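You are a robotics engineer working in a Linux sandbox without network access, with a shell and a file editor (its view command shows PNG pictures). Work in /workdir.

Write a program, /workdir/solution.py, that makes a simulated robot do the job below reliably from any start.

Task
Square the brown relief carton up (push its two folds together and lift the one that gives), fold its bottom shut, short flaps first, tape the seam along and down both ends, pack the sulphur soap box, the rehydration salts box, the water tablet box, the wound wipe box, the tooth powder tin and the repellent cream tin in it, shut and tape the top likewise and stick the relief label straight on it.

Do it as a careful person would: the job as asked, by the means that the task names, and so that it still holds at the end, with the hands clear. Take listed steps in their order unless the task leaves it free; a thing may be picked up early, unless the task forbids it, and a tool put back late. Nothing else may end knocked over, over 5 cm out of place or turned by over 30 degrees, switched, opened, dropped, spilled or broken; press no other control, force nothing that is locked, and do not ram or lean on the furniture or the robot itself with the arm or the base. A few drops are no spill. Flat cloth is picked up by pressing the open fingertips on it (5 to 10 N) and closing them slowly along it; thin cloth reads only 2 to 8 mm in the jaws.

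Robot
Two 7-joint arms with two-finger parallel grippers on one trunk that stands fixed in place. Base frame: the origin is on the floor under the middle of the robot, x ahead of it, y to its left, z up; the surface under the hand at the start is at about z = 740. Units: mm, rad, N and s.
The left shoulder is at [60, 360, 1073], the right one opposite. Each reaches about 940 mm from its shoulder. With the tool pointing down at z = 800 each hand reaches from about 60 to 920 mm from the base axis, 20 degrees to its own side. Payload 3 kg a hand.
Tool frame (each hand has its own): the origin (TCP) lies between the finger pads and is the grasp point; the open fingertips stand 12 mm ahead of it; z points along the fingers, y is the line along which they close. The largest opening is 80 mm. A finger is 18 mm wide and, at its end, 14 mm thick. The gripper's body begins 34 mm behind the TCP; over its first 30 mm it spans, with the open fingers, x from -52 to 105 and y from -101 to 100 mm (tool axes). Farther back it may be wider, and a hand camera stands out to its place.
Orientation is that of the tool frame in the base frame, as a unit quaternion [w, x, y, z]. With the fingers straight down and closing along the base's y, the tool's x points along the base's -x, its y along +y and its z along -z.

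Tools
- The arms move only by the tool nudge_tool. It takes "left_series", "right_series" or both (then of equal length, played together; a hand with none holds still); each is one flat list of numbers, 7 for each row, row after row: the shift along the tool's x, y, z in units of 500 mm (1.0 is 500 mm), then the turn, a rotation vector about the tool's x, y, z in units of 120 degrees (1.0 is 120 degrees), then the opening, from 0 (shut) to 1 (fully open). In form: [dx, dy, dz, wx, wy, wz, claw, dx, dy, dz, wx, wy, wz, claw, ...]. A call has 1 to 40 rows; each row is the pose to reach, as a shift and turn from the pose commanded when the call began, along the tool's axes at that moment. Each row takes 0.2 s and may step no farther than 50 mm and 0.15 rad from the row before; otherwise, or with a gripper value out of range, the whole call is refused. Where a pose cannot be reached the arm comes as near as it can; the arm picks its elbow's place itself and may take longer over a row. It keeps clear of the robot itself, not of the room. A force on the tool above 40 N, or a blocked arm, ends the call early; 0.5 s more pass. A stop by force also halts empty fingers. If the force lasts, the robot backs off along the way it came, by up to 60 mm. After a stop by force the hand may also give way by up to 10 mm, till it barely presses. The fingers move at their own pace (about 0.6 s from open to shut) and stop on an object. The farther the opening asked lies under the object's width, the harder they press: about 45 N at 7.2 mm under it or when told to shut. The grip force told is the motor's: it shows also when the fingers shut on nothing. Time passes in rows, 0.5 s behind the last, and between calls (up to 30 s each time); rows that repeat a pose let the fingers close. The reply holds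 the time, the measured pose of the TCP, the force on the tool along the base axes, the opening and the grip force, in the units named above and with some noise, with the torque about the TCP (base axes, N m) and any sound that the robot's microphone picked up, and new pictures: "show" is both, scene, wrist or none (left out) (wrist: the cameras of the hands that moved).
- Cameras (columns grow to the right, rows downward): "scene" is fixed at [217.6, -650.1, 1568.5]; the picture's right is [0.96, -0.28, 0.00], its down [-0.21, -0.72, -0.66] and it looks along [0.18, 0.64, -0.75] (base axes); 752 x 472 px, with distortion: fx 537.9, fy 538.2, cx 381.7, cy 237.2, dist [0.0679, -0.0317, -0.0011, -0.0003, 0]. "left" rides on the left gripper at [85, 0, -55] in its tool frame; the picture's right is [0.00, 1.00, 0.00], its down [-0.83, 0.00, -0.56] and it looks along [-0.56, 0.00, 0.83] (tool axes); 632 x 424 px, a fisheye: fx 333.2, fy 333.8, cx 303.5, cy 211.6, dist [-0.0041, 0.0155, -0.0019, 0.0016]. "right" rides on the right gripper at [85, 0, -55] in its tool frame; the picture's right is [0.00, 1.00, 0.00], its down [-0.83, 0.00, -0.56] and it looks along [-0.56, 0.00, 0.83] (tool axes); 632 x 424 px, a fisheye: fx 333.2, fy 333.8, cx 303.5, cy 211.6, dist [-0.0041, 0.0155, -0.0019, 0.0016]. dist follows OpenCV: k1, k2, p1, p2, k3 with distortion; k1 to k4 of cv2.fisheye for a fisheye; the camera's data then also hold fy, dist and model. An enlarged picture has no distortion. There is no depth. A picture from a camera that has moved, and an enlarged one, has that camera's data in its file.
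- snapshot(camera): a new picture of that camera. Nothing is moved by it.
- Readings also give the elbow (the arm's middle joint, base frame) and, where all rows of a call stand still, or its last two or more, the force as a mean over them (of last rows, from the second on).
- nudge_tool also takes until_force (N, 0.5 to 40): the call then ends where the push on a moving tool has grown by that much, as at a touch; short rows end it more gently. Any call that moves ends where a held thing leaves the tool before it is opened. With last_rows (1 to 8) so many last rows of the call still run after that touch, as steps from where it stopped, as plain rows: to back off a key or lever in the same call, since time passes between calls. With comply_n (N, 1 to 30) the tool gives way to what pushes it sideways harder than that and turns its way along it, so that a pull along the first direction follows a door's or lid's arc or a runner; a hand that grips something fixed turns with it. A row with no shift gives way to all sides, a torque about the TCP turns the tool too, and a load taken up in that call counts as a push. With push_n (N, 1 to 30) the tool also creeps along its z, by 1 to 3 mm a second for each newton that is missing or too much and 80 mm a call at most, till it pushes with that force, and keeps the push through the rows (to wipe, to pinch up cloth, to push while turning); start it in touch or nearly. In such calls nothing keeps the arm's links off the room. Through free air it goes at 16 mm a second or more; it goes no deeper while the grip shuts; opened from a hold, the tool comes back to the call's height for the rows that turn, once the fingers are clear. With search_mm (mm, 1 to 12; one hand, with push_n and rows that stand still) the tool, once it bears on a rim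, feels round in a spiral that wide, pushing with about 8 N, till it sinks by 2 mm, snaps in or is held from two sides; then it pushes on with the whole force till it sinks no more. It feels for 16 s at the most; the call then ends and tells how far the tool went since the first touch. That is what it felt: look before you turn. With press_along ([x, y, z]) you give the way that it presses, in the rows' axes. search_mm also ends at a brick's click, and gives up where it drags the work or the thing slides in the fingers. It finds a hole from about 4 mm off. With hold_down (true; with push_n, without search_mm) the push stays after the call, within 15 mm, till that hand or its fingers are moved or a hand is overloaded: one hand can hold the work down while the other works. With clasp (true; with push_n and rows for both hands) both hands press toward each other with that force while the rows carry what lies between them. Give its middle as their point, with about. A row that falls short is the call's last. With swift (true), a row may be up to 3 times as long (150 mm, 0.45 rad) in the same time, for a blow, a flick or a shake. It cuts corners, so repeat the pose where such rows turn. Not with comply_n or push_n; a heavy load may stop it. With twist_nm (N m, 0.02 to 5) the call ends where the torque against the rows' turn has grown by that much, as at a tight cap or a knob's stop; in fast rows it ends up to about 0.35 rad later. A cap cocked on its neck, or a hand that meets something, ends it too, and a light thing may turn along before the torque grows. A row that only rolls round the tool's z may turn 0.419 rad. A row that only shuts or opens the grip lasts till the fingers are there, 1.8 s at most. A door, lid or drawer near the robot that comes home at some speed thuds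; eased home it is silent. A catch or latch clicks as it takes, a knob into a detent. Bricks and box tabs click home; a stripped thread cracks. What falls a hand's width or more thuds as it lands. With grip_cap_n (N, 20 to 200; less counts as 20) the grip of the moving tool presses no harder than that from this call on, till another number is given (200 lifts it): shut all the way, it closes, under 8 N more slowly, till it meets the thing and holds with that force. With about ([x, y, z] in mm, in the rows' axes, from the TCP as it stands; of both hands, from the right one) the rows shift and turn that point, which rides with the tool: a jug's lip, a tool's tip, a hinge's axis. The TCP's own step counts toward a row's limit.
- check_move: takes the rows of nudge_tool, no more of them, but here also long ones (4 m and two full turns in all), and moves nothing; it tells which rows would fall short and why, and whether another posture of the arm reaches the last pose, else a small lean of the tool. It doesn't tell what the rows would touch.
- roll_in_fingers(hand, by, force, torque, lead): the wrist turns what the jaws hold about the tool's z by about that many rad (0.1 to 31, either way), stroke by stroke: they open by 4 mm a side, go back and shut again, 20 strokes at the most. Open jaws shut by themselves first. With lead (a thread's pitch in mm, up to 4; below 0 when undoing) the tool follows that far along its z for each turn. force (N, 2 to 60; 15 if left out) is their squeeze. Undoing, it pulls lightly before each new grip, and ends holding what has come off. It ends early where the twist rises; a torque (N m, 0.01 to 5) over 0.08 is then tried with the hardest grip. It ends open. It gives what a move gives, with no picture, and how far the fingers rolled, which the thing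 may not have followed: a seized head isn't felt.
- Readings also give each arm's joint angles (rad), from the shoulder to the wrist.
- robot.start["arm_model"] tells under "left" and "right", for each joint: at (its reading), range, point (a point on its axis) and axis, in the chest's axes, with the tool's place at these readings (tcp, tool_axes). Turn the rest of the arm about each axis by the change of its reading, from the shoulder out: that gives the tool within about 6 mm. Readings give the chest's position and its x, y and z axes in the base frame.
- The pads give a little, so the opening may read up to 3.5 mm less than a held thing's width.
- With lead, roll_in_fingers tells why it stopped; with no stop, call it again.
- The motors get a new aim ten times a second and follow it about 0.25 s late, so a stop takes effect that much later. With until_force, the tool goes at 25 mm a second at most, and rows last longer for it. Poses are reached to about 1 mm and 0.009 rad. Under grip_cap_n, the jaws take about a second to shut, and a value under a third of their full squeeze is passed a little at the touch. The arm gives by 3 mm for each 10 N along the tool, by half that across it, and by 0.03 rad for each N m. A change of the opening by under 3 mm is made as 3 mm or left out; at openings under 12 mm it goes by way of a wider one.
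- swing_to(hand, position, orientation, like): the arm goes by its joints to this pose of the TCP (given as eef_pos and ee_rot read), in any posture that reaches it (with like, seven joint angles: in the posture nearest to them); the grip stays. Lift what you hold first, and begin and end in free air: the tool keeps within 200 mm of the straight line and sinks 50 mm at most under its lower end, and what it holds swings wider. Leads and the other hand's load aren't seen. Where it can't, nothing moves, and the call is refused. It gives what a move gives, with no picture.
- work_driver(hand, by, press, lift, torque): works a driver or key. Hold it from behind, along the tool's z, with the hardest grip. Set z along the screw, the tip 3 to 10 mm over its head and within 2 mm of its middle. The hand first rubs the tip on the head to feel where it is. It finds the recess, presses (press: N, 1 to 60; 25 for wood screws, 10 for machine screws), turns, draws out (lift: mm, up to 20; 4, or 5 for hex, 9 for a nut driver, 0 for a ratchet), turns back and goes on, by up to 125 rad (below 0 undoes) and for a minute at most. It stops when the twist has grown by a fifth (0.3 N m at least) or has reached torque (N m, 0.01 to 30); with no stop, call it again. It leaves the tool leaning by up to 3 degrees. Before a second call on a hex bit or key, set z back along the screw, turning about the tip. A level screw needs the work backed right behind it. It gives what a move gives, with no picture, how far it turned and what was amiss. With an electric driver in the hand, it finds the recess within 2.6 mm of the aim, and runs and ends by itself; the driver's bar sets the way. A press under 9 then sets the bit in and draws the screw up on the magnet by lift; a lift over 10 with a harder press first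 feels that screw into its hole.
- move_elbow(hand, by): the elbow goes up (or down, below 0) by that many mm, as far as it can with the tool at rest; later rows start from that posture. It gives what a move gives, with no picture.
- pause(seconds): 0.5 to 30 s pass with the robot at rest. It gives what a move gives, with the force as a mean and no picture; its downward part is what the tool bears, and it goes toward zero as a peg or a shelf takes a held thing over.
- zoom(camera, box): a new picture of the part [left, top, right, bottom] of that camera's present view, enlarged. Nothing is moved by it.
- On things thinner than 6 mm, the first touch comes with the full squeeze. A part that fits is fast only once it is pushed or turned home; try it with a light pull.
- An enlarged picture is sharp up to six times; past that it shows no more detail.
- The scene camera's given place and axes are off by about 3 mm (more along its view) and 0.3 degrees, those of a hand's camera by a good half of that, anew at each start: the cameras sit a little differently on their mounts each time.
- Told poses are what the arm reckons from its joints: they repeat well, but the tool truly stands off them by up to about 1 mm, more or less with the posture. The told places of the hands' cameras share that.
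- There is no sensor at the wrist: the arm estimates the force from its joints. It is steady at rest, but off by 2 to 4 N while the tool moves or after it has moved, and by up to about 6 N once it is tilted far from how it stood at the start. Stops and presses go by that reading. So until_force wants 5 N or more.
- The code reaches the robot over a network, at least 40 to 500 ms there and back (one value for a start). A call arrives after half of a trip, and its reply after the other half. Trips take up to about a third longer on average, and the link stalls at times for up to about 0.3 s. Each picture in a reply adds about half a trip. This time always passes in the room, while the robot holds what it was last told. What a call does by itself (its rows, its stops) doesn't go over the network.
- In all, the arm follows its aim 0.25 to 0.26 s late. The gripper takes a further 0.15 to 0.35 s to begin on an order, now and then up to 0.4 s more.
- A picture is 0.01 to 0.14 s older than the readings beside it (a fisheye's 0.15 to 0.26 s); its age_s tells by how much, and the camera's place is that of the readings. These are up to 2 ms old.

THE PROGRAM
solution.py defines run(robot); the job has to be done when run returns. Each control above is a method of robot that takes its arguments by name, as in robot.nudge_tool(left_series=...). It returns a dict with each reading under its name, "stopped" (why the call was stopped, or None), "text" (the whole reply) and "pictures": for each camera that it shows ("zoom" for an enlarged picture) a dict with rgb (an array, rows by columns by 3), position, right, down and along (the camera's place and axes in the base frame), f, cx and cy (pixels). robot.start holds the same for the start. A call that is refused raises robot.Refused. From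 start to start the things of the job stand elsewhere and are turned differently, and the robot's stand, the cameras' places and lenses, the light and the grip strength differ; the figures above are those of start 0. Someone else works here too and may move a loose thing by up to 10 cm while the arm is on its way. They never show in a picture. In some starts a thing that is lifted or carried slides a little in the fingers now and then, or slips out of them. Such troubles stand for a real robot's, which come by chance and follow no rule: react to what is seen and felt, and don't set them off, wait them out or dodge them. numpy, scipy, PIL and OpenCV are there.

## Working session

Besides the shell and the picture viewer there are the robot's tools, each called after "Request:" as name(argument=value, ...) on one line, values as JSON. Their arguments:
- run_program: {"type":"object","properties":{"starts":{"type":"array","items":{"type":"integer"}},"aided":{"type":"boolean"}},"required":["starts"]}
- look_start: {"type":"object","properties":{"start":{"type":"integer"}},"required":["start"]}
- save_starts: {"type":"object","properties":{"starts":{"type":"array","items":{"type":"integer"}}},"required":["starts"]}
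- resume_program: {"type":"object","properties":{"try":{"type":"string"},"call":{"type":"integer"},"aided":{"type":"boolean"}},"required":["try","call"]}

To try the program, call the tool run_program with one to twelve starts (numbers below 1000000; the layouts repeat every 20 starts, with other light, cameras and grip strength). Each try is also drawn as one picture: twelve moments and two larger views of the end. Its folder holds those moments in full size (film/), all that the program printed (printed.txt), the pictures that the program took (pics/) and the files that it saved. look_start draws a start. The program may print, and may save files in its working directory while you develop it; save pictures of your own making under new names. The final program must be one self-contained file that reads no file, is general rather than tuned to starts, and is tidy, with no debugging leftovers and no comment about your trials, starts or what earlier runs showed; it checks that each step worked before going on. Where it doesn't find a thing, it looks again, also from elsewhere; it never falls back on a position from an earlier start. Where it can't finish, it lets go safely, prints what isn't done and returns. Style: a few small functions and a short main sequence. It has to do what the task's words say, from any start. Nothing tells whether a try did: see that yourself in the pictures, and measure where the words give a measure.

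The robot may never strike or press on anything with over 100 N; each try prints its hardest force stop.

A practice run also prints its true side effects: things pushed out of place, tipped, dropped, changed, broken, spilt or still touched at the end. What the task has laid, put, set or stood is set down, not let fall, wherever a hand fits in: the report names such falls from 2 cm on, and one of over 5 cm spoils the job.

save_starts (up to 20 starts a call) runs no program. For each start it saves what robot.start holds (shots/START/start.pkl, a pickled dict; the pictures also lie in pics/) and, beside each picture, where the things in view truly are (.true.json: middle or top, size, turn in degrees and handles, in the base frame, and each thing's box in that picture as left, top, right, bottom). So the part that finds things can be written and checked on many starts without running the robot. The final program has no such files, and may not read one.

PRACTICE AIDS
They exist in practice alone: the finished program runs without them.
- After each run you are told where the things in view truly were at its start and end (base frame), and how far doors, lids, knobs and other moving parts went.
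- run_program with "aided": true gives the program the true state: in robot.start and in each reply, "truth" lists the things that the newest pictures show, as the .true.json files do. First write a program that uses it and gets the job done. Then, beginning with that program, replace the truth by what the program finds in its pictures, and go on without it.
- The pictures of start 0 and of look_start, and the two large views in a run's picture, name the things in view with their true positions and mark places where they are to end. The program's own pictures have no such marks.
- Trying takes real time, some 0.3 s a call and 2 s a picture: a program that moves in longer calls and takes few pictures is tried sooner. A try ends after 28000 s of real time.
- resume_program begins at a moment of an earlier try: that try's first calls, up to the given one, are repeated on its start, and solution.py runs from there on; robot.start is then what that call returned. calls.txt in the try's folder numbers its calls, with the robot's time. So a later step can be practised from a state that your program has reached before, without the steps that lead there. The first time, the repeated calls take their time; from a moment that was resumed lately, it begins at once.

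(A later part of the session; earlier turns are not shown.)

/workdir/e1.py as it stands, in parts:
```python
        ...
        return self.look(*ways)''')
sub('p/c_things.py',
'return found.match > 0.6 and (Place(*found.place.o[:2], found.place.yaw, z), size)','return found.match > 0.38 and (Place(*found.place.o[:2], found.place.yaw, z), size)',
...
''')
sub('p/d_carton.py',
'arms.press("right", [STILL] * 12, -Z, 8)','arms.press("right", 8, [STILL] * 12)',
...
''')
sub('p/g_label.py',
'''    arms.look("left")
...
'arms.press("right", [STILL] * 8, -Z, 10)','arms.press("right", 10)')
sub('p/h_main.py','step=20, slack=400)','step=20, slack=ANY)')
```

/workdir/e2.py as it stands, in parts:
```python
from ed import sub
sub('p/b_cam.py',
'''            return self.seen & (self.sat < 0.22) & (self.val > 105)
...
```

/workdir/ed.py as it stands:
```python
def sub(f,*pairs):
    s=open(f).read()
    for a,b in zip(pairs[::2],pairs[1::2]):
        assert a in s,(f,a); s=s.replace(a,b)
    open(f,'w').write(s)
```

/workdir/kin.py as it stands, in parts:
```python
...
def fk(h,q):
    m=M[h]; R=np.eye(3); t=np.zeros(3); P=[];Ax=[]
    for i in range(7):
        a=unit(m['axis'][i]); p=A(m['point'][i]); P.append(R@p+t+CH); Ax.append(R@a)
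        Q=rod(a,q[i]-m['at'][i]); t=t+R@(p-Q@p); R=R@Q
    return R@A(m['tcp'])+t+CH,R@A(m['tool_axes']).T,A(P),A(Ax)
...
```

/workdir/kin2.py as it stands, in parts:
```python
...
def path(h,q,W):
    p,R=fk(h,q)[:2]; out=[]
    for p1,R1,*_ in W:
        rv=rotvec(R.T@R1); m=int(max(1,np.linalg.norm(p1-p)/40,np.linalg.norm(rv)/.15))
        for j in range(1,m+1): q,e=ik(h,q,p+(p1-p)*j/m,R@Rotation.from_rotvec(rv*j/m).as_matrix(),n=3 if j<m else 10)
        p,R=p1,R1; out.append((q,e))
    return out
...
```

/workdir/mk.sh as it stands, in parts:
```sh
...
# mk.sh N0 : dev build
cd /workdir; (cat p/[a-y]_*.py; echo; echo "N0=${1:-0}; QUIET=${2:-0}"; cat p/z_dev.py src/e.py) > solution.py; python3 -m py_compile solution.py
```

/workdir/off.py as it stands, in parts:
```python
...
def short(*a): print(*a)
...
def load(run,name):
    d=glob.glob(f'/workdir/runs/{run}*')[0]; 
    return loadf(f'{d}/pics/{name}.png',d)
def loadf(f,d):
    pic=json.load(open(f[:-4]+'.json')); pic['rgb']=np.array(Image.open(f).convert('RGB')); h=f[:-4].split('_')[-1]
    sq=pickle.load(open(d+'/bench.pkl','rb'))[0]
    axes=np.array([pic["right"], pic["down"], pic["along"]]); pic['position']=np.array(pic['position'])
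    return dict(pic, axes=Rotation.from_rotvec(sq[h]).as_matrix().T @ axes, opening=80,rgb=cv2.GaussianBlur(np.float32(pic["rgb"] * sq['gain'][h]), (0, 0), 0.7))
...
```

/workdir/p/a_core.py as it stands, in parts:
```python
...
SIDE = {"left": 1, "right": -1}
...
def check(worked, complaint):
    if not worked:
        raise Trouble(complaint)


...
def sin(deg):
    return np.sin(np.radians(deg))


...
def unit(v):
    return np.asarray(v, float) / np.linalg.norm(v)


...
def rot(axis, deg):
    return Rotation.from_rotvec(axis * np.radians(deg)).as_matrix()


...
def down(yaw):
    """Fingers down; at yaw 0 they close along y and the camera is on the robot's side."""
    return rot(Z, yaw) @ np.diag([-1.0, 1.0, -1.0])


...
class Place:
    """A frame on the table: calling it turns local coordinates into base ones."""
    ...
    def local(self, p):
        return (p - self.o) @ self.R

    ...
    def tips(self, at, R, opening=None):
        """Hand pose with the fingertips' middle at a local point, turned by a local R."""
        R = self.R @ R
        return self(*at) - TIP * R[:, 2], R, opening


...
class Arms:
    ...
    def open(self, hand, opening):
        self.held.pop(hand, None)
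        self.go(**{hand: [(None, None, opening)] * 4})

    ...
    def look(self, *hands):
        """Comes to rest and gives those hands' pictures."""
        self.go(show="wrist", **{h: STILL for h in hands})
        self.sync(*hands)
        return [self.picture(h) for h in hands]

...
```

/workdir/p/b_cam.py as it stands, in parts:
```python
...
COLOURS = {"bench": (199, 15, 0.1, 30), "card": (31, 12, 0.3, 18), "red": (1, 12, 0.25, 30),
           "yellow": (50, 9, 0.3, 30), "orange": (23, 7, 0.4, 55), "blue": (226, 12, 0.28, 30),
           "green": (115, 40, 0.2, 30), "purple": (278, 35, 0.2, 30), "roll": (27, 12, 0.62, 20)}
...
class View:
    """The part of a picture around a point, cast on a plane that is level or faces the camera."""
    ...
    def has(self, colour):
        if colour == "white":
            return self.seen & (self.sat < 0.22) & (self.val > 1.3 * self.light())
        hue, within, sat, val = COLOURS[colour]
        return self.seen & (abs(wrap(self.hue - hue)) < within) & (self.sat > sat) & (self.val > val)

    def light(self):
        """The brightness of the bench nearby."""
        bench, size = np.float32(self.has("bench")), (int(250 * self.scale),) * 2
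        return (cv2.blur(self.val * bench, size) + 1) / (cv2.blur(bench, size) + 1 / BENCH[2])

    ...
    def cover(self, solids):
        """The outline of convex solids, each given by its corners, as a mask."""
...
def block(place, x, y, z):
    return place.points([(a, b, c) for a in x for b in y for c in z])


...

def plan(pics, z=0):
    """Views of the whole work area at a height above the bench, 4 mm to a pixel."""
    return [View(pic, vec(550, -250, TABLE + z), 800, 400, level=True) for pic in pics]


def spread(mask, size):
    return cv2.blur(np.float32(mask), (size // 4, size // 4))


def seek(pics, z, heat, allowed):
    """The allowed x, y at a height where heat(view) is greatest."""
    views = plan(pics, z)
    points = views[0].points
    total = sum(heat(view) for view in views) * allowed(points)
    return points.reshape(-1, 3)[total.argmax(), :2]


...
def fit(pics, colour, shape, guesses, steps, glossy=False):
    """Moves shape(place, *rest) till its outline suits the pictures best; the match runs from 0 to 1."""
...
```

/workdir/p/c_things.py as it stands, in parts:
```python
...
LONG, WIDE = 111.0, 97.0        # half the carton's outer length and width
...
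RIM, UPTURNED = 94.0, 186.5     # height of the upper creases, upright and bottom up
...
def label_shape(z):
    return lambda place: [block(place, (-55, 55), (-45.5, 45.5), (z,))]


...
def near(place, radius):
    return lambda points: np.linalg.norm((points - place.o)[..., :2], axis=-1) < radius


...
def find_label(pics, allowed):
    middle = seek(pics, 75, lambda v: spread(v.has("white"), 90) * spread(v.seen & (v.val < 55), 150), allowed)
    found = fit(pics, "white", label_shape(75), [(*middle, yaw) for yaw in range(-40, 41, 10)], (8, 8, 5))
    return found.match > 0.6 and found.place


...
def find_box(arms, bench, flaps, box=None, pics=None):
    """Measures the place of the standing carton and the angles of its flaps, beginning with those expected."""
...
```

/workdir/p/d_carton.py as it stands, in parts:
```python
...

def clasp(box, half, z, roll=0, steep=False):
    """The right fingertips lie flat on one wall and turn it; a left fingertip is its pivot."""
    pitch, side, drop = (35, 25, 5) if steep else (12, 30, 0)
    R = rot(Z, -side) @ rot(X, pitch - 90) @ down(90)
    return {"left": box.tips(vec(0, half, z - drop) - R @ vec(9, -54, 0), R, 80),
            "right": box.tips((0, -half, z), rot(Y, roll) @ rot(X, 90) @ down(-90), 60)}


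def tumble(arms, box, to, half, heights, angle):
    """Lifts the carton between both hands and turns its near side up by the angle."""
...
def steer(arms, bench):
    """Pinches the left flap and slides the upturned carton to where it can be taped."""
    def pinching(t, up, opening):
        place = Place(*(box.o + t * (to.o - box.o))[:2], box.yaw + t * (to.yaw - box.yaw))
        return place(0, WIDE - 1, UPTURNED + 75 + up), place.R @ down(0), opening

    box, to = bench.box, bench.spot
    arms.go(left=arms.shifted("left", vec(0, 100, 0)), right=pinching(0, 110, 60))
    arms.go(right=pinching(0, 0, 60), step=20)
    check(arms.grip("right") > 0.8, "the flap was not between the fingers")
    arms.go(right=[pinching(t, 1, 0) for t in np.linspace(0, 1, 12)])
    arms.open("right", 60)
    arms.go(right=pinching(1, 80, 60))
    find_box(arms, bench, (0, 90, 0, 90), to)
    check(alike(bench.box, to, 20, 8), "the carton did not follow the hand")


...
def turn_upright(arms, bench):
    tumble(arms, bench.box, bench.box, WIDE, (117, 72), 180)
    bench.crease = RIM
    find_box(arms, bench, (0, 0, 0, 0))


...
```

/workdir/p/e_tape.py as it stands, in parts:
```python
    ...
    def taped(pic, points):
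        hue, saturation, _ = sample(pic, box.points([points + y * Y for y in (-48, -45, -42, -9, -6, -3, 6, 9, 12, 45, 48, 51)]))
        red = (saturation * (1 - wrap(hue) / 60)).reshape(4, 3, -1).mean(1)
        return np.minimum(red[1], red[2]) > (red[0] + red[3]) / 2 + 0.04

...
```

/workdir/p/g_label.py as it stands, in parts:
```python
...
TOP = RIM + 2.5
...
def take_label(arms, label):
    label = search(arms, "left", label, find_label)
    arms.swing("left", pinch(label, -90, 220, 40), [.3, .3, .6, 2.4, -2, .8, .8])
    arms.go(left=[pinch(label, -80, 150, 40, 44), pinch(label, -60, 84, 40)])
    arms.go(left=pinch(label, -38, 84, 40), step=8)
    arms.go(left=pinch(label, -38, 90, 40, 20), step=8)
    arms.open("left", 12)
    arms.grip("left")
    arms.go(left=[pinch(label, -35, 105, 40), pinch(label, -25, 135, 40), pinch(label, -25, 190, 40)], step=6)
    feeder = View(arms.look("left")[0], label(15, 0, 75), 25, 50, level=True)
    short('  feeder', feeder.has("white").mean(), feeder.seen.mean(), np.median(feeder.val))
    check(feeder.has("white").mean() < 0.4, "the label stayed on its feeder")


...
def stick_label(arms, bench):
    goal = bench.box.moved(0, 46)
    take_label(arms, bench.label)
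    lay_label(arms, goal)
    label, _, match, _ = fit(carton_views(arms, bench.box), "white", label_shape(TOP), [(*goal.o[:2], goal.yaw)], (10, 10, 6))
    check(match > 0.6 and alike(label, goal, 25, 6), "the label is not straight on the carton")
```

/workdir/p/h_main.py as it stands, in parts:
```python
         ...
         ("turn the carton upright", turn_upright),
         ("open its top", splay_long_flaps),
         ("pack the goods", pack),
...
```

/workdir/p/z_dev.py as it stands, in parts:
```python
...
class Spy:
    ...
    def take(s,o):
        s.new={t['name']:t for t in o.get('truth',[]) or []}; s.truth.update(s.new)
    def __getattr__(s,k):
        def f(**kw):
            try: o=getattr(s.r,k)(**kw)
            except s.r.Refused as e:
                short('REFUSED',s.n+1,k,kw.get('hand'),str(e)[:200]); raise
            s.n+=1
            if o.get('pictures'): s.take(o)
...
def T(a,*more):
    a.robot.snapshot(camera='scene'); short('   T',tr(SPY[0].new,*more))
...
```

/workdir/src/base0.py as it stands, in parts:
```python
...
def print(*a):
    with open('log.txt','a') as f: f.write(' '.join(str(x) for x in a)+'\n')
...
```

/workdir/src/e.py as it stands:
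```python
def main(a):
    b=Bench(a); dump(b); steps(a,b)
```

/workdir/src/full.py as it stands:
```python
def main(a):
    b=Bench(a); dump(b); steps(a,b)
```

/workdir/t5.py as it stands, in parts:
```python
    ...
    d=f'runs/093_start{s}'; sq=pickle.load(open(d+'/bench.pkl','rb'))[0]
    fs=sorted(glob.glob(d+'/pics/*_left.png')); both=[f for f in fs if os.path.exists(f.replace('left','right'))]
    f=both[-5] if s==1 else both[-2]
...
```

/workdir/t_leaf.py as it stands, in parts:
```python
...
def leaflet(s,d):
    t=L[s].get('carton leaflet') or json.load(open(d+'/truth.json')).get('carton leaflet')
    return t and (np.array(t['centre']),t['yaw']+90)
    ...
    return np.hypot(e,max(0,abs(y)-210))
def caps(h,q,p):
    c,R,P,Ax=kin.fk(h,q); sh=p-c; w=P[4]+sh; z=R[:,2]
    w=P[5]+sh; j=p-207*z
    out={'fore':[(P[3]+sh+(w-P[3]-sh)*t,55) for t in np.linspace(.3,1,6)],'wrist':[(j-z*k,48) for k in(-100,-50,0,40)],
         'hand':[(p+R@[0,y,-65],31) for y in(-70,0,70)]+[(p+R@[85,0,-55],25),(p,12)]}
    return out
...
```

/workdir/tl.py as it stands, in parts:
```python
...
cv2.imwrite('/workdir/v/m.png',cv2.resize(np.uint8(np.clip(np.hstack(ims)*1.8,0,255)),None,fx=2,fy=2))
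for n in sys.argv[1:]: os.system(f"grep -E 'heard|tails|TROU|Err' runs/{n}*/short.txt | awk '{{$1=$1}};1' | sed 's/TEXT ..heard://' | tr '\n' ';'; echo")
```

```bash
cd /workdir && cat > t_lab.py <<'EOF'
from off import *
import re
for d in sorted(glob.glob('runs/11[23]_*')+glob.glob('runs/125_*')):
    if not os.path.exists(d+'/bench.pkl'): continue
    out=d[5:]; ms=[re.match(r'\s+fit@(\d+) relief label \((-?\d+),(-?\d+),(-?[\d.]+)\)  (\d\.\d\d) \| \[(-?\d+),(-?\d+),(\d+)\] y(-?\d+)',l) for l in open(d+'/short.txt')]
    ms=[m for m in ms if m]; fs=sorted(glob.glob(d+'/pics/*_left.png')); T=Place(int(ms[0][6]),int(ms[0][7]),int(ms[0][9])+90)
    def rep(f,T): e=T.local(f.place.o); return f' | {f.match:.2f} {e[0]:.0f},{e[1]:.0f},{f.place.yaw-T.yaw:.0f}'
    sets=[fs[1:3]]
    for f in fs[3:]:
        j=json.load(open(f[:-4]+'.json')); v=T.o-j['position']
        if 380<np.linalg.norm(v)<520 and unit(v)@j['along']>0.975 and np.linalg.norm((v-Z*v[2]))>50 and (f in fs[-7:-2] or f in fs[3:6]): sets.append([f])
    for s in sets:
        pics=[loadf(f,d) for f in s]
        middle = seek(pics, 75, lambda v: spread(v.has("white"), 90) * spread(v.seen & (v.val < 55), 150), near(T,220))
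        out+=rep(fit(pics, "white", label_shape(75), [(*middle, yaw) for yaw in range(-40, 41, 10)], (8, 8, 5)),T)
    if ms[-1][8]=='835':
        m=ms[-1]; T=Place(int(m[6]),int(m[7]),int(m[9])+90)
        out+='  END'+rep(fit([loadf(fs[-1].replace('left',h),d) for h in SIDE],"white",label_shape(TOP),[(*T.o[:2]+5,T.yaw+3)],(10,10,6)),T)
    print(out)
EOF
python3 t_lab.py
```

```text
112_start10 | 0.92 -1,-1,-1 | 0.94 -1,-1,-0  END | 0.92 -0,0,0
112_start11 | 0.90 -1,0,-0 | 0.88 -0,-0,0 | 0.92 -1,-0,0  END | 0.92 -1,1,1
112_start12 | 0.91 -0,-0,-0 | 0.88 0,-1,-0  END | 0.92 -1,1,1
112_start3 | 0.92 -0,-1,0 | 0.91 -0,-2,0  END | 0.90 -0,-2,1
112_start5 | 0.93 0,-1,1 | 0.93 1,-1,1 | 0.93 1,-1,0 | 0.94 1,-1,0  END | 0.88 1,0,0
112_start6 | 0.92 -2,1,-1 | 0.89 -0,-1,-1  END | 0.89 -1,0,-0
112_start7 | 0.90 0,-1,0 | 0.88 2,-1,-0  END | 0.92 -1,1,0
112_start8 | 0.92 2,-1,-0 | 0.89 0,1,0  END | 0.92 -0,1,0
113_start14 | 0.90 -0,-1,0
113_start16 | 0.90 -0,-1,-0 | 0.92 1,-1,0 | 0.92 1,-1,0 | 0.94 1,-1,-0  END | 0.88 1,-1,1
113_start17 | 0.92 -1,1,0
113_start18 | 0.93 -1,1,1
113_start19 | 0.74 3,-0,0 | 0.93 1,1,1
125_start13 | 0.92 1,2,0 | 0.90 -1,2,0  END | 0.89 -2,3,1
125_start14 | 0.90 -0,-1,0 | 0.88 -0,-0,-0  END | 0.90 -1,-0,0
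125_start15 | 0.89 0,-1,0 | 0.91 1,-0,1  END | 0.91 -0,1,0
125_start17 | 0.91 -1,1,0 | 0.88 -0,0,-0  END | 0.91 -1,-0,0
125_start18 | 0.94 -1,1,1 | 0.92 -0,0,0 | 0.93 -1,-0,0  END | 0.91 -0,1,1
125_start19 | 0.74 3,-0,0 | 0.84 209,-99,-27 | 0.77 164,-112,4 | 0.92 1,0,0 | 0.91 2,-0,0 | 0.77 163,-112,4  END | 0.86 0,1,-0
```

```bash
cd /workdir && cat > e3.py <<'EOF'
from ed import sub
sub('p/b_cam.py',
'''        hue, within, sat, val = COLOURS[colour]
''','''        if colour == "black":
            return self.seen & (self.sat < 0.3) & (self.val < 0.8 * self.light()) & ~self.has("bench")
        hue, within, sat, val = COLOURS[colour]
''')
sub('p/c_things.py',
'''    middle = seek(pics, 75, lambda v: spread(v.has("white"), 90) * spread(v.seen & (v.val < 55), 150), allowed)
    found = fit(pics, "white", label_shape(75), [(*middle, yaw) for yaw in range(-40, 41, 10)], (8, 8, 5))
    return found.match > 0.6 and found.place
''','''    """The white label on top of its black feeder."""
    middle = seek(pics, 75, lambda view: spread(view.has("white"), 90) * spread(view.has("black"), 150), allowed)
    label, _, match, _ = fit(pics, "white", label_shape(75), [(*middle, yaw) for yaw in range(-40, 41, 10)], (8, 8, 5))
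    return match > 0.7 and share(pics[-1], "black", block(label, (62, 84), (-45, 45), (75,))) > 0.4 and label
''')
sub('p/b_cam.py','''def plan(pics, z=0):''','''def share(pic, colour, corners):
    """How much of a patch shows a colour."""
    view = View(pic, corners.mean(0), 160)
    return view.has(colour)[view.cover([corners]) > 0].mean()


def plan(pics, z=0):''')
sub('p/g_label.py','''    feeder = View(arms.look("left")[0], label(15, 0, 75), 25, 50, level=True)
    short('  feeder', feeder.has("white").mean(), feeder.seen.mean(), np.median(feeder.val))
    check(feeder.has("white").mean() < 0.4, "the label stayed on its feeder")
''','''    check(share(arms.look("left")[0], "white", block(label, (-10, 40), (-25, 25), (75,))) < 0.4, "the label stayed on its feeder")
''','check(match > 0.6 and alike','check(match > 0.7 and alike')
sub('t_lab.py','spread(v.seen & (v.val < 55), 150)','spread(v.has("black"), 150)','''        out+=rep(fit(pics, "white", label_shape(75), [(*middle, yaw) for yaw in range(-40, 41, 10)], (8, 8, 5)),T)
''','''        f=fit(pics, "white", label_shape(75), [(*middle, yaw) for yaw in range(-40, 41, 10)], (8, 8, 5)); out+=rep(f,T)+' b%.2f'%share(pics[-1], "black", block(f.place, (62, 84), (-45, 45), (75,)))
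''',"        out+='  END'","        out+=' took %.2f'%share(loadf(fs[-2],d), 'white', block(T0, (-10, 40), (-25, 25), (75,)))+'  END'","    def rep(","    T0=T\n    def rep(")
EOF
python3 e3.py; python3 t_lab.py
```

```text
112_start10 | 0.91 -2,-1,-0 b0.57 | 0.94 -1,-1,-0 b0.89 took 0.00  END | 0.92 -0,0,0
112_start11 | 0.90 -1,0,-0 b0.87 | 0.88 -0,-0,0 b0.88 | 0.92 -1,-0,0 b0.93 took 0.00  END | 0.92 -1,1,1
112_start12 | 0.91 -0,-0,-0 b0.93 | 0.87 0,-1,-0 b0.87 took 0.00  END | 0.92 -1,1,1
112_start3 | 0.92 -0,-1,0 b0.06 | 0.91 -0,-2,0 b0.18 took 0.00  END | 0.90 -0,-2,1
112_start5 | 0.93 0,-1,1 b0.86 | 0.93 1,-1,1 b0.87 | 0.93 1,-1,0 b0.94 | 0.94 1,-1,0 b0.86 took 0.00  END | 0.88 1,0,0
112_start6 | 0.92 -2,1,-0 b0.29 | 0.89 -0,-1,-1 b0.83 took 0.00  END | 0.89 -1,0,-0
112_start7 | 0.90 0,-1,0 b0.95 | 0.88 2,-1,-0 b0.91 took 0.00  END | 0.92 -1,1,0
112_start8 | 0.92 2,-1,-0 b0.89 | 0.89 0,1,-0 b0.90 took 0.00  END | 0.92 -0,1,0
113_start14 | 0.90 -0,-1,1 b0.87
113_start16 | 0.90 -0,-1,-0 b0.79 | 0.92 1,-1,0 b0.82 | 0.92 1,-1,-0 b0.93 | 0.94 1,-1,0 b0.78 took 0.00  END | 0.88 1,-1,1
113_start17 | 0.92 -1,1,0 b0.54
113_start18 | 0.93 -1,1,1 b0.00
113_start19 | 0.74 3,-0,0 b0.00 | 0.93 1,1,0 b0.88
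125_start13 | 0.92 0,2,0 b0.84 | 0.90 -1,2,0 b0.74 took 0.00  END | 0.89 -2,3,1
125_start14 | 0.90 -0,-1,1 b0.88 | 0.88 0,-0,-0 b0.89 took 0.00  END | 0.90 -1,-0,0
125_start15 | 0.89 0,-1,0 b0.02 | 0.91 0,-0,0 b0.91 took 0.00  END | 0.91 -0,1,0
125_start17 | 0.91 -1,1,-0 b0.65 | 0.88 -0,0,-0 b0.67 took 0.00  END | 0.91 -1,-0,0
125_start18 | 0.95 -1,1,0 b0.00 | 0.93 -0,0,0 b0.81 | 0.93 -1,-0,-0 b0.91 took 0.00  END | 0.91 -0,1,1
125_start19 | 0.74 3,-0,0 b0.00 | 0.94 1,1,0 b0.86 | 0.92 1,0,0 b0.85 | 0.92 1,0,0 b0.90 | 0.90 1,-0,0 b0.99 | 0.93 1,0,0 b0.86 took 0.00  END | 0.86 0,1,-0
```

```bash
cd /workdir && python3 - <<'EOF'
from ed import sub
sub('p/c_things.py','''    return match > 0.7 and share(pics[-1], "black", block(label, (62, 84), (-45, 45), (75,))) > 0.4 and label
''','''    return match > 0.7 and label
''')
import kin,numpy as np
print(kin.fk('right',np.array([0.4,1.4,-1.0,1.5,1.3,2.6,-0.0]))[3][5])
sub('t_leaf.py',"out={'fore'","out={'bulge':[(w+SG*Ax[5]*k-Ax[4]*m,r) for k,m,r in((85,0,48),(85,100,30))],'fore'","def caps","SG=int(sys.argv.pop(1))\ndef caps")
EOF
python3 t_leaf.py 1 112 125 | grep -v "no leaf"; python3 t_leaf.py -1 112 125 | grep -v "no leaf"
```

```text
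[ 0.82337496  0.5670617  -0.02224195]
112_start11 [ 757. -230.] 0.0 [('turn the carton ', 'r', -18, 'bulge', '144'), ('tape the top ', 'r', 2, 'wrist', '321')]
112_start12 [ 772. -321.] -11.0 [('turn the carton ', 'r', -48, 'bulge', '149'), ('tape the top ', 'r', -2, 'wrist', '312')]
112_start3 [ 757. -180.] 0.0 [('turn the carton ', 'r', 11, 'bulge', '149'), ('tape the top ', 'r', 6, 'wrist', '311'), ('turn the carton ', 'l', 27, 'hand', '341')]
112_start7 [ 757. -180.] 0.0 [('turn the carton ', 'r', -1, 'bulge', '153'), ('tape the top ', 'r', 8, 'wrist', '322'), ('turn the carton ', 'l', 21, 'hand', '351'), ('stick the label ', 'r', 27, 'hand', '373')]
112_start8 [ 757. -330.] 0.0 [('turn the carton ', 'r', -38, 'bulge', '151'), ('tape the top ', 'r', 13, 'wrist', '317')]
125_start17 [ 757. -280.] 0.0 [('turn the carton ', 'r', -32, 'bulge', '149'), ('tape the top ', 'r', -11, 'wrist', '327')]
112_start11 [ 757. -230.] 0.0 [('turn the carton ', 'r', 15, 'hand', '146'), ('tape the top ', 'r', 2, 'wrist', '321')]
112_start12 [ 772. -321.] -11.0 [('turn the carton ', 'r', -36, 'wrist', '149'), ('tape the top ', 'r', -2, 'wrist', '312')]
112_start3 [ 757. -180.] 0.0 [('turn the carton ', 'r', 17, 'hand', '150'), ('tape the top ', 'r', 6, 'wrist', '311'), ('turn the carton ', 'l', 27, 'hand', '341')]
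112_start7 [ 757. -180.] 0.0 [('turn the carton ', 'r', 11, 'hand', '154'), ('tape the top ', 'r', 8, 'wrist', '322'), ('turn the carton ', 'l', 21, 'hand', '351'), ('stick the label ', 'r', 27, 'hand', '373')]
112_start8 [ 757. -330.] 0.0 [('turn the carton ', 'r', 3, 'wrist', '151'), ('tape the top ', 'r', 13, 'wrist', '317')]
125_start17 [ 757. -280.] 0.0 [('turn the carton ', 'r', 29, 'wrist', '149'), ('tape the top ', 'r', -11, 'wrist', '327')]
```

```bash
cd /workdir && cat > e4.py <<'EOF'
from ed import sub
sub('p/d_carton.py',
'''def clasp(box, half, z, roll=0, steep=False):''','''def clasp(box, half, z, roll=0, steep=False):''',
'''    R = rot(Z, -side) @ rot(X, pitch - 90) @ down(90)
''','''    R = rot(Z, -side) @ rot(X, pitch - 90) @ down(90)
    lean = np.interp(z, (140, 195), (20, 0)) * (roll == -180)
''',
'''box.tips((0, -half, z), rot(Y, roll) @ rot(X, 90) @ down(-90), 60)}''','''box.tips((0, -half - 9 * sin(lean), z), rot(X, -lean) @ rot(Y, roll) @ rot(X, 90) @ down(-90), 60)}''',
'''    """Pinches the left flap and slides the upturned carton to where it can be taped."""''','''    """Pinches the left flap and slides the carton to where it can be taped."""''',
'return place(0, WIDE - 1, UPTURNED + 75 + up)','return place(0, WIDE - 1, bench.crease + 75 + up)',
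'    find_box(arms, bench, (0, 90, 0, 90), to)\n','    find_box(arms, bench, bench.flaps, to)\n',
'''    tumble(arms, bench.box, bench.box, WIDE, (117, 72), 180)
    bench.crease = RIM
    find_box(arms, bench, (0, 0, 0, 0))
''','''    """The carton is set down less askew, which keeps the right forearm off the leaflet."""
    to = Place(bench.spot.o[0] - 15, bench.spot.o[1], 10)
    tumble(arms, bench.box, to, WIDE, (117, 72), 180)
    bench.crease = RIM
    find_box(arms, bench, (0, 0, 0, 0), to)
''')
sub('p/h_main.py','''         ("open its top", splay_long_flaps),''','''         ("turn it for packing", steer),
         ("open its top", splay_long_flaps),''')
sub('p/z_dev.py',
'''        s.new={t['name']:t for t in o.get('truth',[]) or []}; s.truth.update(s.new)
''','''        s.new={t['name']:t for t in o.get('truth',[]) or []}
        for k in('carton leaflet','label feeder'):
            if k in s.new and k in s.truth:
                d=np.subtract(s.new[k]['centre']+[s.new[k]['yaw']],s.truth[k]['centre']+[s.truth[k]['yaw']])
                if abs(d).max()>1: short('MOVED',s.n,k,d)
        s.truth.update(s.new)
''')
EOF
python3 e4.py; python3 - <<'EOF'
exec(open('/workdir/off.py').read())
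b=Place(450,-280,0)
for z,roll in ((117,-180),(195,-180),(72,0)):
    p,R,_=clasp(b,91,z,roll)['right']; print(p.round(1),R[:,2].round(2),R[:,0].round(2))
EOF
cp src/full.py src/e.py && ./mk.sh 0
```

```text
[ 450.  -385.4  861.1] [ 0.    0.94 -0.34] [ 0.   -0.34 -0.94]
[ 450. -383.  935.] [0. 1. 0.] [ 0.  0. -1.]
[ 450. -383.  812.] [ 0.  1. -0.] [-0.  0.  1.]
```

Request:
run_program(starts=[12,0,1,2,4,9], aided=true)

```text
start 12: the program ran to its end; ended at 1024 s after 422 calls; force stops 0; side effects: none; picture: runs/126_start12/film.png
truly, at the start (base frame, mm): brown relief carton middle [436.0, -162.0, 742.0], turned -105.0 degrees; sulphur soap box middle [505.0, 200.0, 754.0], turned 8.0 degrees; brown relief carton inside top [398.0, -152.0, 838.0], turned -105.0 degrees; rehydration salts box middle [337.0, 177.0, 756.0], turned -81.0 degrees; water tablet box middle [254.0, 208.0, 752.0], turned 110.0 degrees; wound wipe box middle [309.0, 56.0, 755.0], turned -45.0 degrees; tooth powder tin middle [648.0, 189.0, 757.0], turned -63.0 degrees; repellent cream tin middle [421.0, 210.0, 754.0], turned -178.0 degrees; relief label middle [508.0, 59.0, 815.0], turned -88.0 degrees; carton leaflet middle [772.0, -321.0, 873.0], turned -101.0 degrees; brown relief carton left top flap middle [527.0, -170.0, 749.0], turned to 0.0 degrees (shut 90.0, open 0.0); brown relief carton front top flap middle [527.0, -186.0, 742.0], turned to 0.0 degrees (shut 90.0, open 0.0); label feeder middle [536.0, 60.0, 777.0], turned -88.0 degrees; brown relief carton back top flap middle [478.0, -369.0, 752.0], turned to 0.0 degrees (shut 90.0, open 0.0); brown relief carton left wall middle [440.0, -147.0, 749.0], turned to 2.0 degrees (shut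 90.0, open 0.0); brown relief carton right top flap middle [471.0, -383.0, 745.0], turned to -0.0 degrees (shut 90.0, open 0.0)
truly, at the end (base frame, mm): brown relief carton middle [488.0, -157.0, 787.0], turned -23.0 degrees; relief label middle [469.0, -202.0, 835.0], turned -114.0 degrees; brown relief carton left top flap middle [389.0, -220.0, 829.0], turned to 89.9 degrees (shut 90.0, open 0.0); brown relief carton back top flap middle [427.0, -289.0, 833.0], turned to 89.9 degrees (shut 90.0, open 0.0); brown relief carton front top flap middle [468.0, -201.0, 833.0], turned to 90.2 degrees (shut 90.0, open 0.0); brown relief carton right top flap middle [506.0, -269.0, 829.0], turned to 89.9 degrees (shut 90.0, open 0.0)
truly, parts that move: brown relief carton left top flap turns from 90 (shut) to 0 (open) degrees: 0 at the start, 0 to 100.9 on the way, 89.9 at the end; brown relief carton front top flap turns from 90 (shut) to 0 (open) degrees: 0 at the start, -99.7 to 90.7 on the way, 90.2 at the end; brown relief carton back top flap turns from 90 (shut) to 0 (open) degrees: 0 at the start, -98.7 to 90.3 on the way, 89.9 at the end; brown relief carton left wall turns from 90 (shut) to 0 (open) degrees: 2 at the start, 2 to 135 on the way, 91 at the end; brown relief carton right top flap turns from 90 (shut) to 0 (open) degrees: -0 at the start, -0 to 102 on the way, 89.9 at the end; brown relief carton back wall turns from 90 (shut) to 0 (open) degrees: 178 at the start, 45 to 178 on the way, 89 at the end; brown relief carton right wall turns from 90 (shut) to 0 (open) degrees: 2 at the start, 2 to 135 on the way, 91 at the end; brown relief carton back bottom flap turns from 90 (shut) to 0 (open) degrees: 0 at the start, 0 to 90.3 on the way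, 90 at the end

start 0: the program ran to its end; ended at 1429 s after 543 calls; force stops 0; side effects: none; picture: runs/126_start0/film.png
truly, at the start (base frame, mm): brown relief carton middle [465.0, -46.0, 742.0], turned -77.0 degrees; sulphur soap box middle [277.0, 136.0, 754.0], turned 154.0 degrees; brown relief carton inside top [426.0, -54.0, 838.0], turned -77.0 degrees; rehydration salts box middle [439.0, 288.0, 756.0], turned -159.0 degrees; water tablet box middle [438.0, 141.0, 752.0], turned 58.0 degrees; wound wipe box middle [310.0, 265.0, 755.0], turned 160.0 degrees; tooth powder tin middle [489.0, 393.0, 757.0], turned 120.0 degrees; repellent cream tin middle [588.0, 337.0, 754.0], turned -146.0 degrees; relief label middle [541.0, 164.0, 815.0], turned -101.0 degrees; label feeder middle [568.0, 159.0, 777.0], turned -101.0 degrees; brown relief carton left bottom flap middle [373.0, -51.0, 749.0], turned to 0.0 degrees (shut 90.0, open 0.0); brown relief carton left wall middle [461.0, -31.0, 749.0], turned to 2.0 degrees (shut 90.0, open 0.0); brown relief carton front bottom flap middle [373.0, -67.0, 742.0], turned to 0.0 degrees (shut 90.0, open 0.0); brown relief carton left top flap middle [549.0, -11.0, 749.0], turned to 0.0 degrees (shut 90.0, open 0.0); brown relief carton front top flap middle [556.0, -25.0, 742.0], turned to 0.0 degrees (shut 90.0, open 0.0); brown relief carton back bottom flap middle [415.0, -252.0, 752.0], turned to 0.0 degrees (shut 90.0, open 0.0)
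truly, at the end (base frame, mm): brown relief carton middle [524.0, -47.0, 787.0], turned -23.0 degrees; relief label middle [507.0, -95.0, 835.0], turned -114.0 degrees; brown relief carton left top flap middle [425.0, -111.0, 829.0], turned to 89.9 degrees (shut 90.0, open 0.0); brown relief carton back top flap middle [463.0, -179.0, 833.0], turned to 89.9 degrees (shut 90.0, open 0.0); brown relief carton front top flap middle [505.0, -91.0, 833.0], turned to 90.1 degrees (shut 90.0, open 0.0)
truly, parts that move: brown relief carton left bottom flap turns from 90 (shut) to 0 (open) degrees: 0 at the start, 0 to 146.5 on the way, 89.8 at the end; brown relief carton left wall turns from 90 (shut) to 0 (open) degrees: 2 at the start, 2 to 135 on the way, 91.2 at the end; brown relief carton front bottom flap turns from 90 (shut) to 0 (open) degrees: 0 at the start, -0.1 to 90.3 on the way, 90 at the end; brown relief carton left top flap turns from 90 (shut) to 0 (open) degrees: 0 at the start, 0 to 101.2 on the way, 89.9 at the end; brown relief carton front top flap turns from 90 (shut) to 0 (open) degrees: 0 at the start, -99.4 to 90.6 on the way, 90.1 at the end; brown relief carton back bottom flap turns from 90 (shut) to 0 (open) degrees: 0 at the start, 0 to 90.2 on the way, 90 at the end; brown relief carton right bottom flap turns from 90 (shut) to 0 (open) degrees: -0 at the start, -0 to 146.3 on the way, 89.8 at the end; brown relief carton right wall turns from 90 (shut) to 0 (open) degrees: 2 at the start, 2 to 135 on the way, 91.2 at the end
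Trying again: the tape does not lie as it should
Trying again: the tape does not lie as it should

start 1: the program ran to its end; ended at 1010 s after 387 calls; force stops 0; side effects: none; picture: runs/126_start1/film.png
truly, at the start (base frame, mm): brown relief carton middle [435.0, -172.0, 742.0], turned -69.0 degrees; sulphur soap box middle [281.0, 138.0, 754.0], turned 87.0 degrees; brown relief carton inside top [398.0, -186.0, 838.0], turned -69.0 degrees; rehydration salts box middle [449.0, 249.0, 756.0], turned 94.0 degrees; water tablet box middle [356.0, 186.0, 752.0], turned -82.0 degrees; wound wipe box middle [327.0, 39.0, 755.0], turned -167.0 degrees; tooth powder tin middle [361.0, 314.0, 757.0], turned -125.0 degrees; repellent cream tin middle [643.0, 242.0, 754.0], turned 112.0 degrees; relief label middle [453.0, 59.0, 815.0], turned -82.0 degrees; label feeder middle [481.0, 63.0, 777.0], turned -82.0 degrees; brown relief carton left top flap middle [513.0, -125.0, 749.0], turned to 0.0 degrees (shut 90.0, open 0.0); brown relief carton left wall middle [430.0, -158.0, 749.0], turned to 2.0 degrees (shut 90.0, open 0.0); brown relief carton front top flap middle [522.0, -138.0, 742.0], turned to 0.0 degrees (shut 90.0, open 0.0); brown relief carton left bottom flap middle [346.0, -191.0, 749.0], turned to 0.0 degrees (shut 90.0, open 0.0); brown relief carton back top flap middle [592.0, -314.0, 752.0], turned to 0.0 degrees (shut 90.0, open 0.0); brown relief carton front bottom flap middle [348.0, -206.0, 742.0], turned to 0.0 degrees (shut 90.0, open 0.0)
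truly, at the end (base frame, mm): brown relief carton middle [506.0, -177.0, 787.0], turned -23.0 degrees; relief label middle [491.0, -226.0, 835.0], turned -114.0 degrees; brown relief carton left top flap middle [408.0, -241.0, 829.0], turned to 89.9 degrees (shut 90.0, open 0.0); brown relief carton back top flap middle [447.0, -310.0, 833.0], turned to 89.9 degrees (shut 90.0, open 0.0); brown relief carton front top flap middle [487.0, -221.0, 833.0], turned to 90.1 degrees (shut 90.0, open 0.0); brown relief carton right top flap middle [526.0, -290.0, 829.0], turned to 89.9 degrees (shut 90.0, open 0.0)
truly, parts that move: brown relief carton left top flap turns from 90 (shut) to 0 (open) degrees: 0 at the start, 0 to 101.5 on the way, 89.9 at the end; brown relief carton left wall turns from 90 (shut) to 0 (open) degrees: 2 at the start, 2 to 135 on the way, 90.5 at the end; brown relief carton front top flap turns from 90 (shut) to 0 (open) degrees: 0 at the start, -99.7 to 90.7 on the way, 90.1 at the end; brown relief carton left bottom flap turns from 90 (shut) to 0 (open) degrees: 0 at the start, 0 to 146.2 on the way, 89.8 at the end; brown relief carton back top flap turns from 90 (shut) to 0 (open) degrees: 0 at the start, -99.6 to 90.2 on the way, 89.9 at the end; brown relief carton front bottom flap turns from 90 (shut) to 0 (open) degrees: 0 at the start, -0.1 to 90.3 on the way, 90 at the end; brown relief carton back bottom flap turns from 90 (shut) to 0 (open) degrees: 0 at the start, 0 to 90.3 on the way, 90 at the end; brown relief carton right bottom flap turns from 90 (shut) to 0 (open) degrees: -0 at the start, -0 to 145.7 on the way, 89.8 at the end

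start 2: the program ran to its end; ended at 817 s after 322 calls; force stops 1, the hardest at 40 N; side effects: none; picture: runs/126_start2/film.png
truly, at the start (base frame, mm): brown relief carton middle [474.0, -235.0, 742.0], turned -77.0 degrees; sulphur soap box middle [457.0, 142.0, 754.0], turned 134.0 degrees; brown relief carton inside top [435.0, -243.0, 838.0], turned -77.0 degrees; rehydration salts box middle [481.0, 11.0, 756.0], turned -164.0 degrees; water tablet box middle [581.0, 120.0, 752.0], turned 178.0 degrees; wound wipe box middle [442.0, -72.0, 755.0], turned -174.0 degrees; tooth powder tin middle [666.0, 91.0, 757.0], turned -93.0 degrees; repellent cream tin middle [728.0, 169.0, 754.0], turned -162.0 degrees; relief label middle [655.0, -25.0, 815.0], turned -92.0 degrees; brown relief carton back top flap middle [607.0, -399.0, 752.0], turned to 0.0 degrees (shut 90.0, open 0.0); brown relief carton right top flap middle [607.0, -415.0, 745.0], turned to -0.0 degrees (shut 90.0, open 0.0); brown relief carton left top flap middle [558.0, -200.0, 749.0], turned to 0.0 degrees (shut 90.0, open 0.0); brown relief carton front top flap middle [565.0, -214.0, 742.0], turned to 0.0 degrees (shut 90.0, open 0.0); brown relief carton back wall middle [516.0, -420.0, 752.0], turned to 178.0 degrees (shut 90.0, open 0.0); label feeder middle [683.0, -25.0, 777.0], turned -92.0 degrees; brown relief carton left wall middle [471.0, -220.0, 749.0], turned to 2.0 degrees (shut 90.0, open 0.0)
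truly, at the end (base frame, mm): brown relief carton middle [383.0, -296.0, 881.0], turned -143.0 degrees; sulphur soap box middle [457.0, 142.0, 754.0], turned 134.0 degrees; brown relief carton inside top [442.0, -372.0, 921.0], turned -143.0 degrees; rehydration salts box middle [488.0, 14.0, 756.0], turned 90.0 degrees; water tablet box middle [581.0, 120.0, 752.0], turned 178.0 degrees; wound wipe box middle [547.0, 191.0, 755.0], turned -90.0 degrees; tooth powder tin middle [666.0, 91.0, 757.0], turned -93.0 degrees; repellent cream tin middle [728.0, 169.0, 754.0], turned -162.0 degrees; relief label middle [655.0, -25.0, 815.0], turned -92.0 degrees; brown relief carton left bottom flap middle [494.0, -334.0, 923.0], turned to 90.0 degrees (shut 90.0, open 0.0); brown relief carton right bottom flap middle [392.0, -410.0, 923.0], turned to 90.0 degrees (shut 90.0, open 0.0); brown relief carton left wall middle [532.0, -304.0, 881.0], turned to 90.5 degrees (shut 90.0, open 0.0); brown relief carton front bottom flap middle [413.0, -334.0, 927.0], turned to 90.2 degrees (shut 90.0, open 0.0); brown relief carton back bottom flap middle [473.0, -410.0, 927.0], turned to 90.2 degrees (shut 90.0, open 0.0); brown relief carton right wall middle [354.0, -440.0, 881.0], turned to 90.5 degrees (shut 90.0, open 0.0); brown relief carton back wall middle [502.0, -448.0, 881.0], turned to 89.5 degrees (shut 90.0, open 0.0)
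truly, parts that move: brown relief carton back top flap turns from 90 (shut) to 0 (open) degrees: 0 at the start, 0 to 12.4 on the way, 8.8 at the end; brown relief carton right top flap turns from 90 (shut) to 0 (open) degrees: -0 at the start, -0 to -0 on the way, -0 at the end; brown relief carton left top flap turns from 90 (shut) to 0 (open) degrees: 0 at the start, -1.3 to 0 on the way, -1.1 at the end; brown relief carton front top flap turns from 90 (shut) to 0 (open) degrees: 0 at the start, 0 to 2.1 on the way, 1.6 at the end; brown relief carton back wall turns from 90 (shut) to 0 (open) degrees: 178 at the start, 45.4 to 178 on the way, 89.5 at the end; brown relief carton left wall turns from 90 (shut) to 0 (open) degrees: 2 at the start, 2 to 134.6 on the way, 90.5 at the end; brown relief carton back bottom flap turns from 90 (shut) to 0 (open) degrees: 0 at the start, 0 to 90.3 on the way, 90.2 at the end; brown relief carton right bottom flap turns from 90 (shut) to 0 (open) degrees: -0 at the start, -0 to 146 on the way, 90 at the end
Trying again: stopped in row 2 (right hand): the force on the tool passed its limit at 40 N (the readings are from after the stop); the commanded pose is now the measured one
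Trying again: a pose was out of reach
Trying again: a pose was out of reach

start 4: the program ran to its end; ended at 115 s after 74 calls; force stops 3, the hardest at 40 N; side effects: none; picture: runs/126_start4/film.png
truly, at the start (base frame, mm): brown relief carton middle [419.0, -103.0, 742.0], turned -78.0 degrees; sulphur soap box middle [507.0, 180.0, 754.0], turned 135.0 degrees; brown relief carton inside top [380.0, -111.0, 838.0], turned -78.0 degrees; rehydration salts box middle [381.0, 215.0, 756.0], turned 175.0 degrees; water tablet box middle [541.0, 299.0, 752.0], turned 54.0 degrees; wound wipe box middle [458.0, 77.0, 755.0], turned 129.0 degrees; tooth powder tin middle [673.0, 247.0, 757.0], turned -121.0 degrees; repellent cream tin middle [759.0, 245.0, 754.0], turned -87.0 degrees; relief label middle [639.0, 122.0, 815.0], turned -83.0 degrees; brown relief carton back top flap middle [549.0, -270.0, 752.0], turned to 0.0 degrees (shut 90.0, open 0.0); brown relief carton right top flap middle [548.0, -286.0, 745.0], turned to -0.0 degrees (shut 90.0, open 0.0); brown relief carton back wall middle [457.0, -289.0, 752.0], turned to 178.0 degrees (shut 90.0, open 0.0); brown relief carton right wall middle [460.0, -304.0, 745.0], turned to 2.0 degrees (shut 90.0, open 0.0); brown relief carton front top flap middle [511.0, -84.0, 742.0], turned to 0.0 degrees (shut 90.0, open 0.0); brown relief carton left top flap middle [504.0, -70.0, 749.0], turned to 0.0 degrees (shut 90.0, open 0.0); red tape gun middle [579.0, -460.0, 769.0], turned -22.0 degrees
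truly, at the end (base frame, mm): brown relief carton middle [419.0, -103.0, 742.0], turned -78.0 degrees; sulphur soap box middle [507.0, 180.0, 754.0], turned 135.0 degrees; brown relief carton inside top [380.0, -111.0, 838.0], turned -78.0 degrees; rehydration salts box middle [381.0, 215.0, 756.0], turned 175.0 degrees; water tablet box middle [541.0, 299.0, 752.0], turned 54.0 degrees; wound wipe box middle [458.0, 77.0, 755.0], turned 129.0 degrees; tooth powder tin middle [673.0, 247.0, 757.0], turned -121.0 degrees; repellent cream tin middle [759.0, 245.0, 754.0], turned -87.0 degrees; relief label middle [639.0, 122.0, 815.0], turned -83.0 degrees
truly, parts that move: brown relief carton back top flap turns from 90 (shut) to 0 (open) degrees: 0 at the start, 0 to 0 on the way, 0 at the end; brown relief carton right top flap turns from 90 (shut) to 0 (open) degrees: -0 at the start, -0 to -0 on the way, -0 at the end; brown relief carton back wall turns from 90 (shut) to 0 (open) degrees: 178 at the start, 178 to 178 on the way, 178 at the end; brown relief carton right wall turns from 90 (shut) to 0 (open) degrees: 2 at the start, 2 to 2 on the way, 2 at the end; brown relief carton front top flap turns from 90 (shut) to 0 (open) degrees: 0 at the start, 0 to 0 on the way, 0 at the end; brown relief carton left top flap turns from 90 (shut) to 0 (open) degrees: 0 at the start, 0 to 0 on the way, 0 at the end; brown relief carton back bottom flap turns from 90 (shut) to 0 (open) degrees: 0 at the start, 0 to 0 on the way, 0 at the end; brown relief carton right bottom flap turns from 90 (shut) to 0 (open) degrees: -0 at the start, -0 to -0 on the way, -0 at the end
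The work with the tape gun was broken off: stopped in row 4 (right hand): the force on the tool passed its limit at 40 N (the readings are from after the stop); the commanded pose is now the measured one
Trying again: stopped in row 8 (right hand): the force on the tool passed its limit at 40 N (the readings are from after the stop); the commanded pose is now the measured one
Trying again: a thing was nowhere to be seen
Trying again: a thing was nowhere to be seen

start 9: the program ran to its end; ended at 1266 s after 513 calls; force stops 0; side effects: none; picture: runs/126_start9/film.png
truly, at the start (base frame, mm): brown relief carton middle [503.0, -135.0, 742.0], turned -90.0 degrees; sulphur soap box middle [462.0, 265.0, 754.0], turned 143.0 degrees; brown relief carton inside top [463.0, -135.0, 838.0], turned -90.0 degrees; rehydration salts box middle [531.0, 170.0, 756.0], turned 7.0 degrees; water tablet box middle [424.0, 130.0, 752.0], turned -120.0 degrees; wound wipe box middle [452.0, 12.0, 755.0], turned 3.0 degrees; tooth powder tin middle [566.0, 250.0, 757.0], turned 28.0 degrees; repellent cream tin middle [664.0, 230.0, 754.0], turned -23.0 degrees; relief label middle [616.0, 66.0, 815.0], turned -90.0 degrees; brown relief carton left top flap middle [593.0, -120.0, 749.0], turned to 0.0 degrees (shut 90.0, open 0.0); brown relief carton front top flap middle [597.0, -135.0, 742.0], turned to 0.0 degrees (shut 90.0, open 0.0); brown relief carton back top flap middle [597.0, -325.0, 752.0], turned to 0.0 degrees (shut 90.0, open 0.0); brown relief carton left wall middle [503.0, -120.0, 749.0], turned to 2.0 degrees (shut 90.0, open 0.0); brown relief carton back wall middle [503.0, -325.0, 752.0], turned to 178.0 degrees (shut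 90.0, open 0.0); carton leaflet middle [857.0, -230.0, 873.0], turned -90.0 degrees; label feeder middle [644.0, 66.0, 777.0], turned -90.0 degrees
truly, at the end (base frame, mm): brown relief carton middle [522.0, -133.0, 787.0], turned -23.0 degrees; relief label middle [505.0, -181.0, 835.0], turned -113.0 degrees; brown relief carton back top flap middle [464.0, -266.0, 833.0], turned to 89.9 degrees (shut 90.0, open 0.0); brown relief carton left top flap middle [425.0, -198.0, 829.0], turned to 89.9 degrees (shut 90.0, open 0.0); brown relief carton front top flap middle [503.0, -178.0, 833.0], turned to 90.2 degrees (shut 90.0, open 0.0); brown relief carton right top flap middle [542.0, -246.0, 829.0], turned to 89.9 degrees (shut 90.0, open 0.0)
truly, parts that move: brown relief carton left top flap turns from 90 (shut) to 0 (open) degrees: 0 at the start, 0 to 102.8 on the way, 89.9 at the end; brown relief carton front top flap turns from 90 (shut) to 0 (open) degrees: 0 at the start, -98.9 to 90.7 on the way, 90.2 at the end; brown relief carton back top flap turns from 90 (shut) to 0 (open) degrees: 0 at the start, -98.6 to 90.3 on the way, 89.9 at the end; brown relief carton left wall turns from 90 (shut) to 0 (open) degrees: 2 at the start, 2 to 134.9 on the way, 90.6 at the end; brown relief carton back wall turns from 90 (shut) to 0 (open) degrees: 178 at the start, 45.1 to 178 on the way, 89.4 at the end; brown relief carton back bottom flap turns from 90 (shut) to 0 (open) degrees: 0 at the start, 0 to 90.2 on the way, 90 at the end; brown relief carton left bottom flap turns from 90 (shut) to 0 (open) degrees: 0 at the start, 0 to 146.9 on the way, 89.8 at the end; brown relief carton front bottom flap turns from 90 (shut) to 0 (open) degrees: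 0 at the start, -0.2 to 90.3 on the way, 90 at the end
Trying again: the tape does not lie as it should
```

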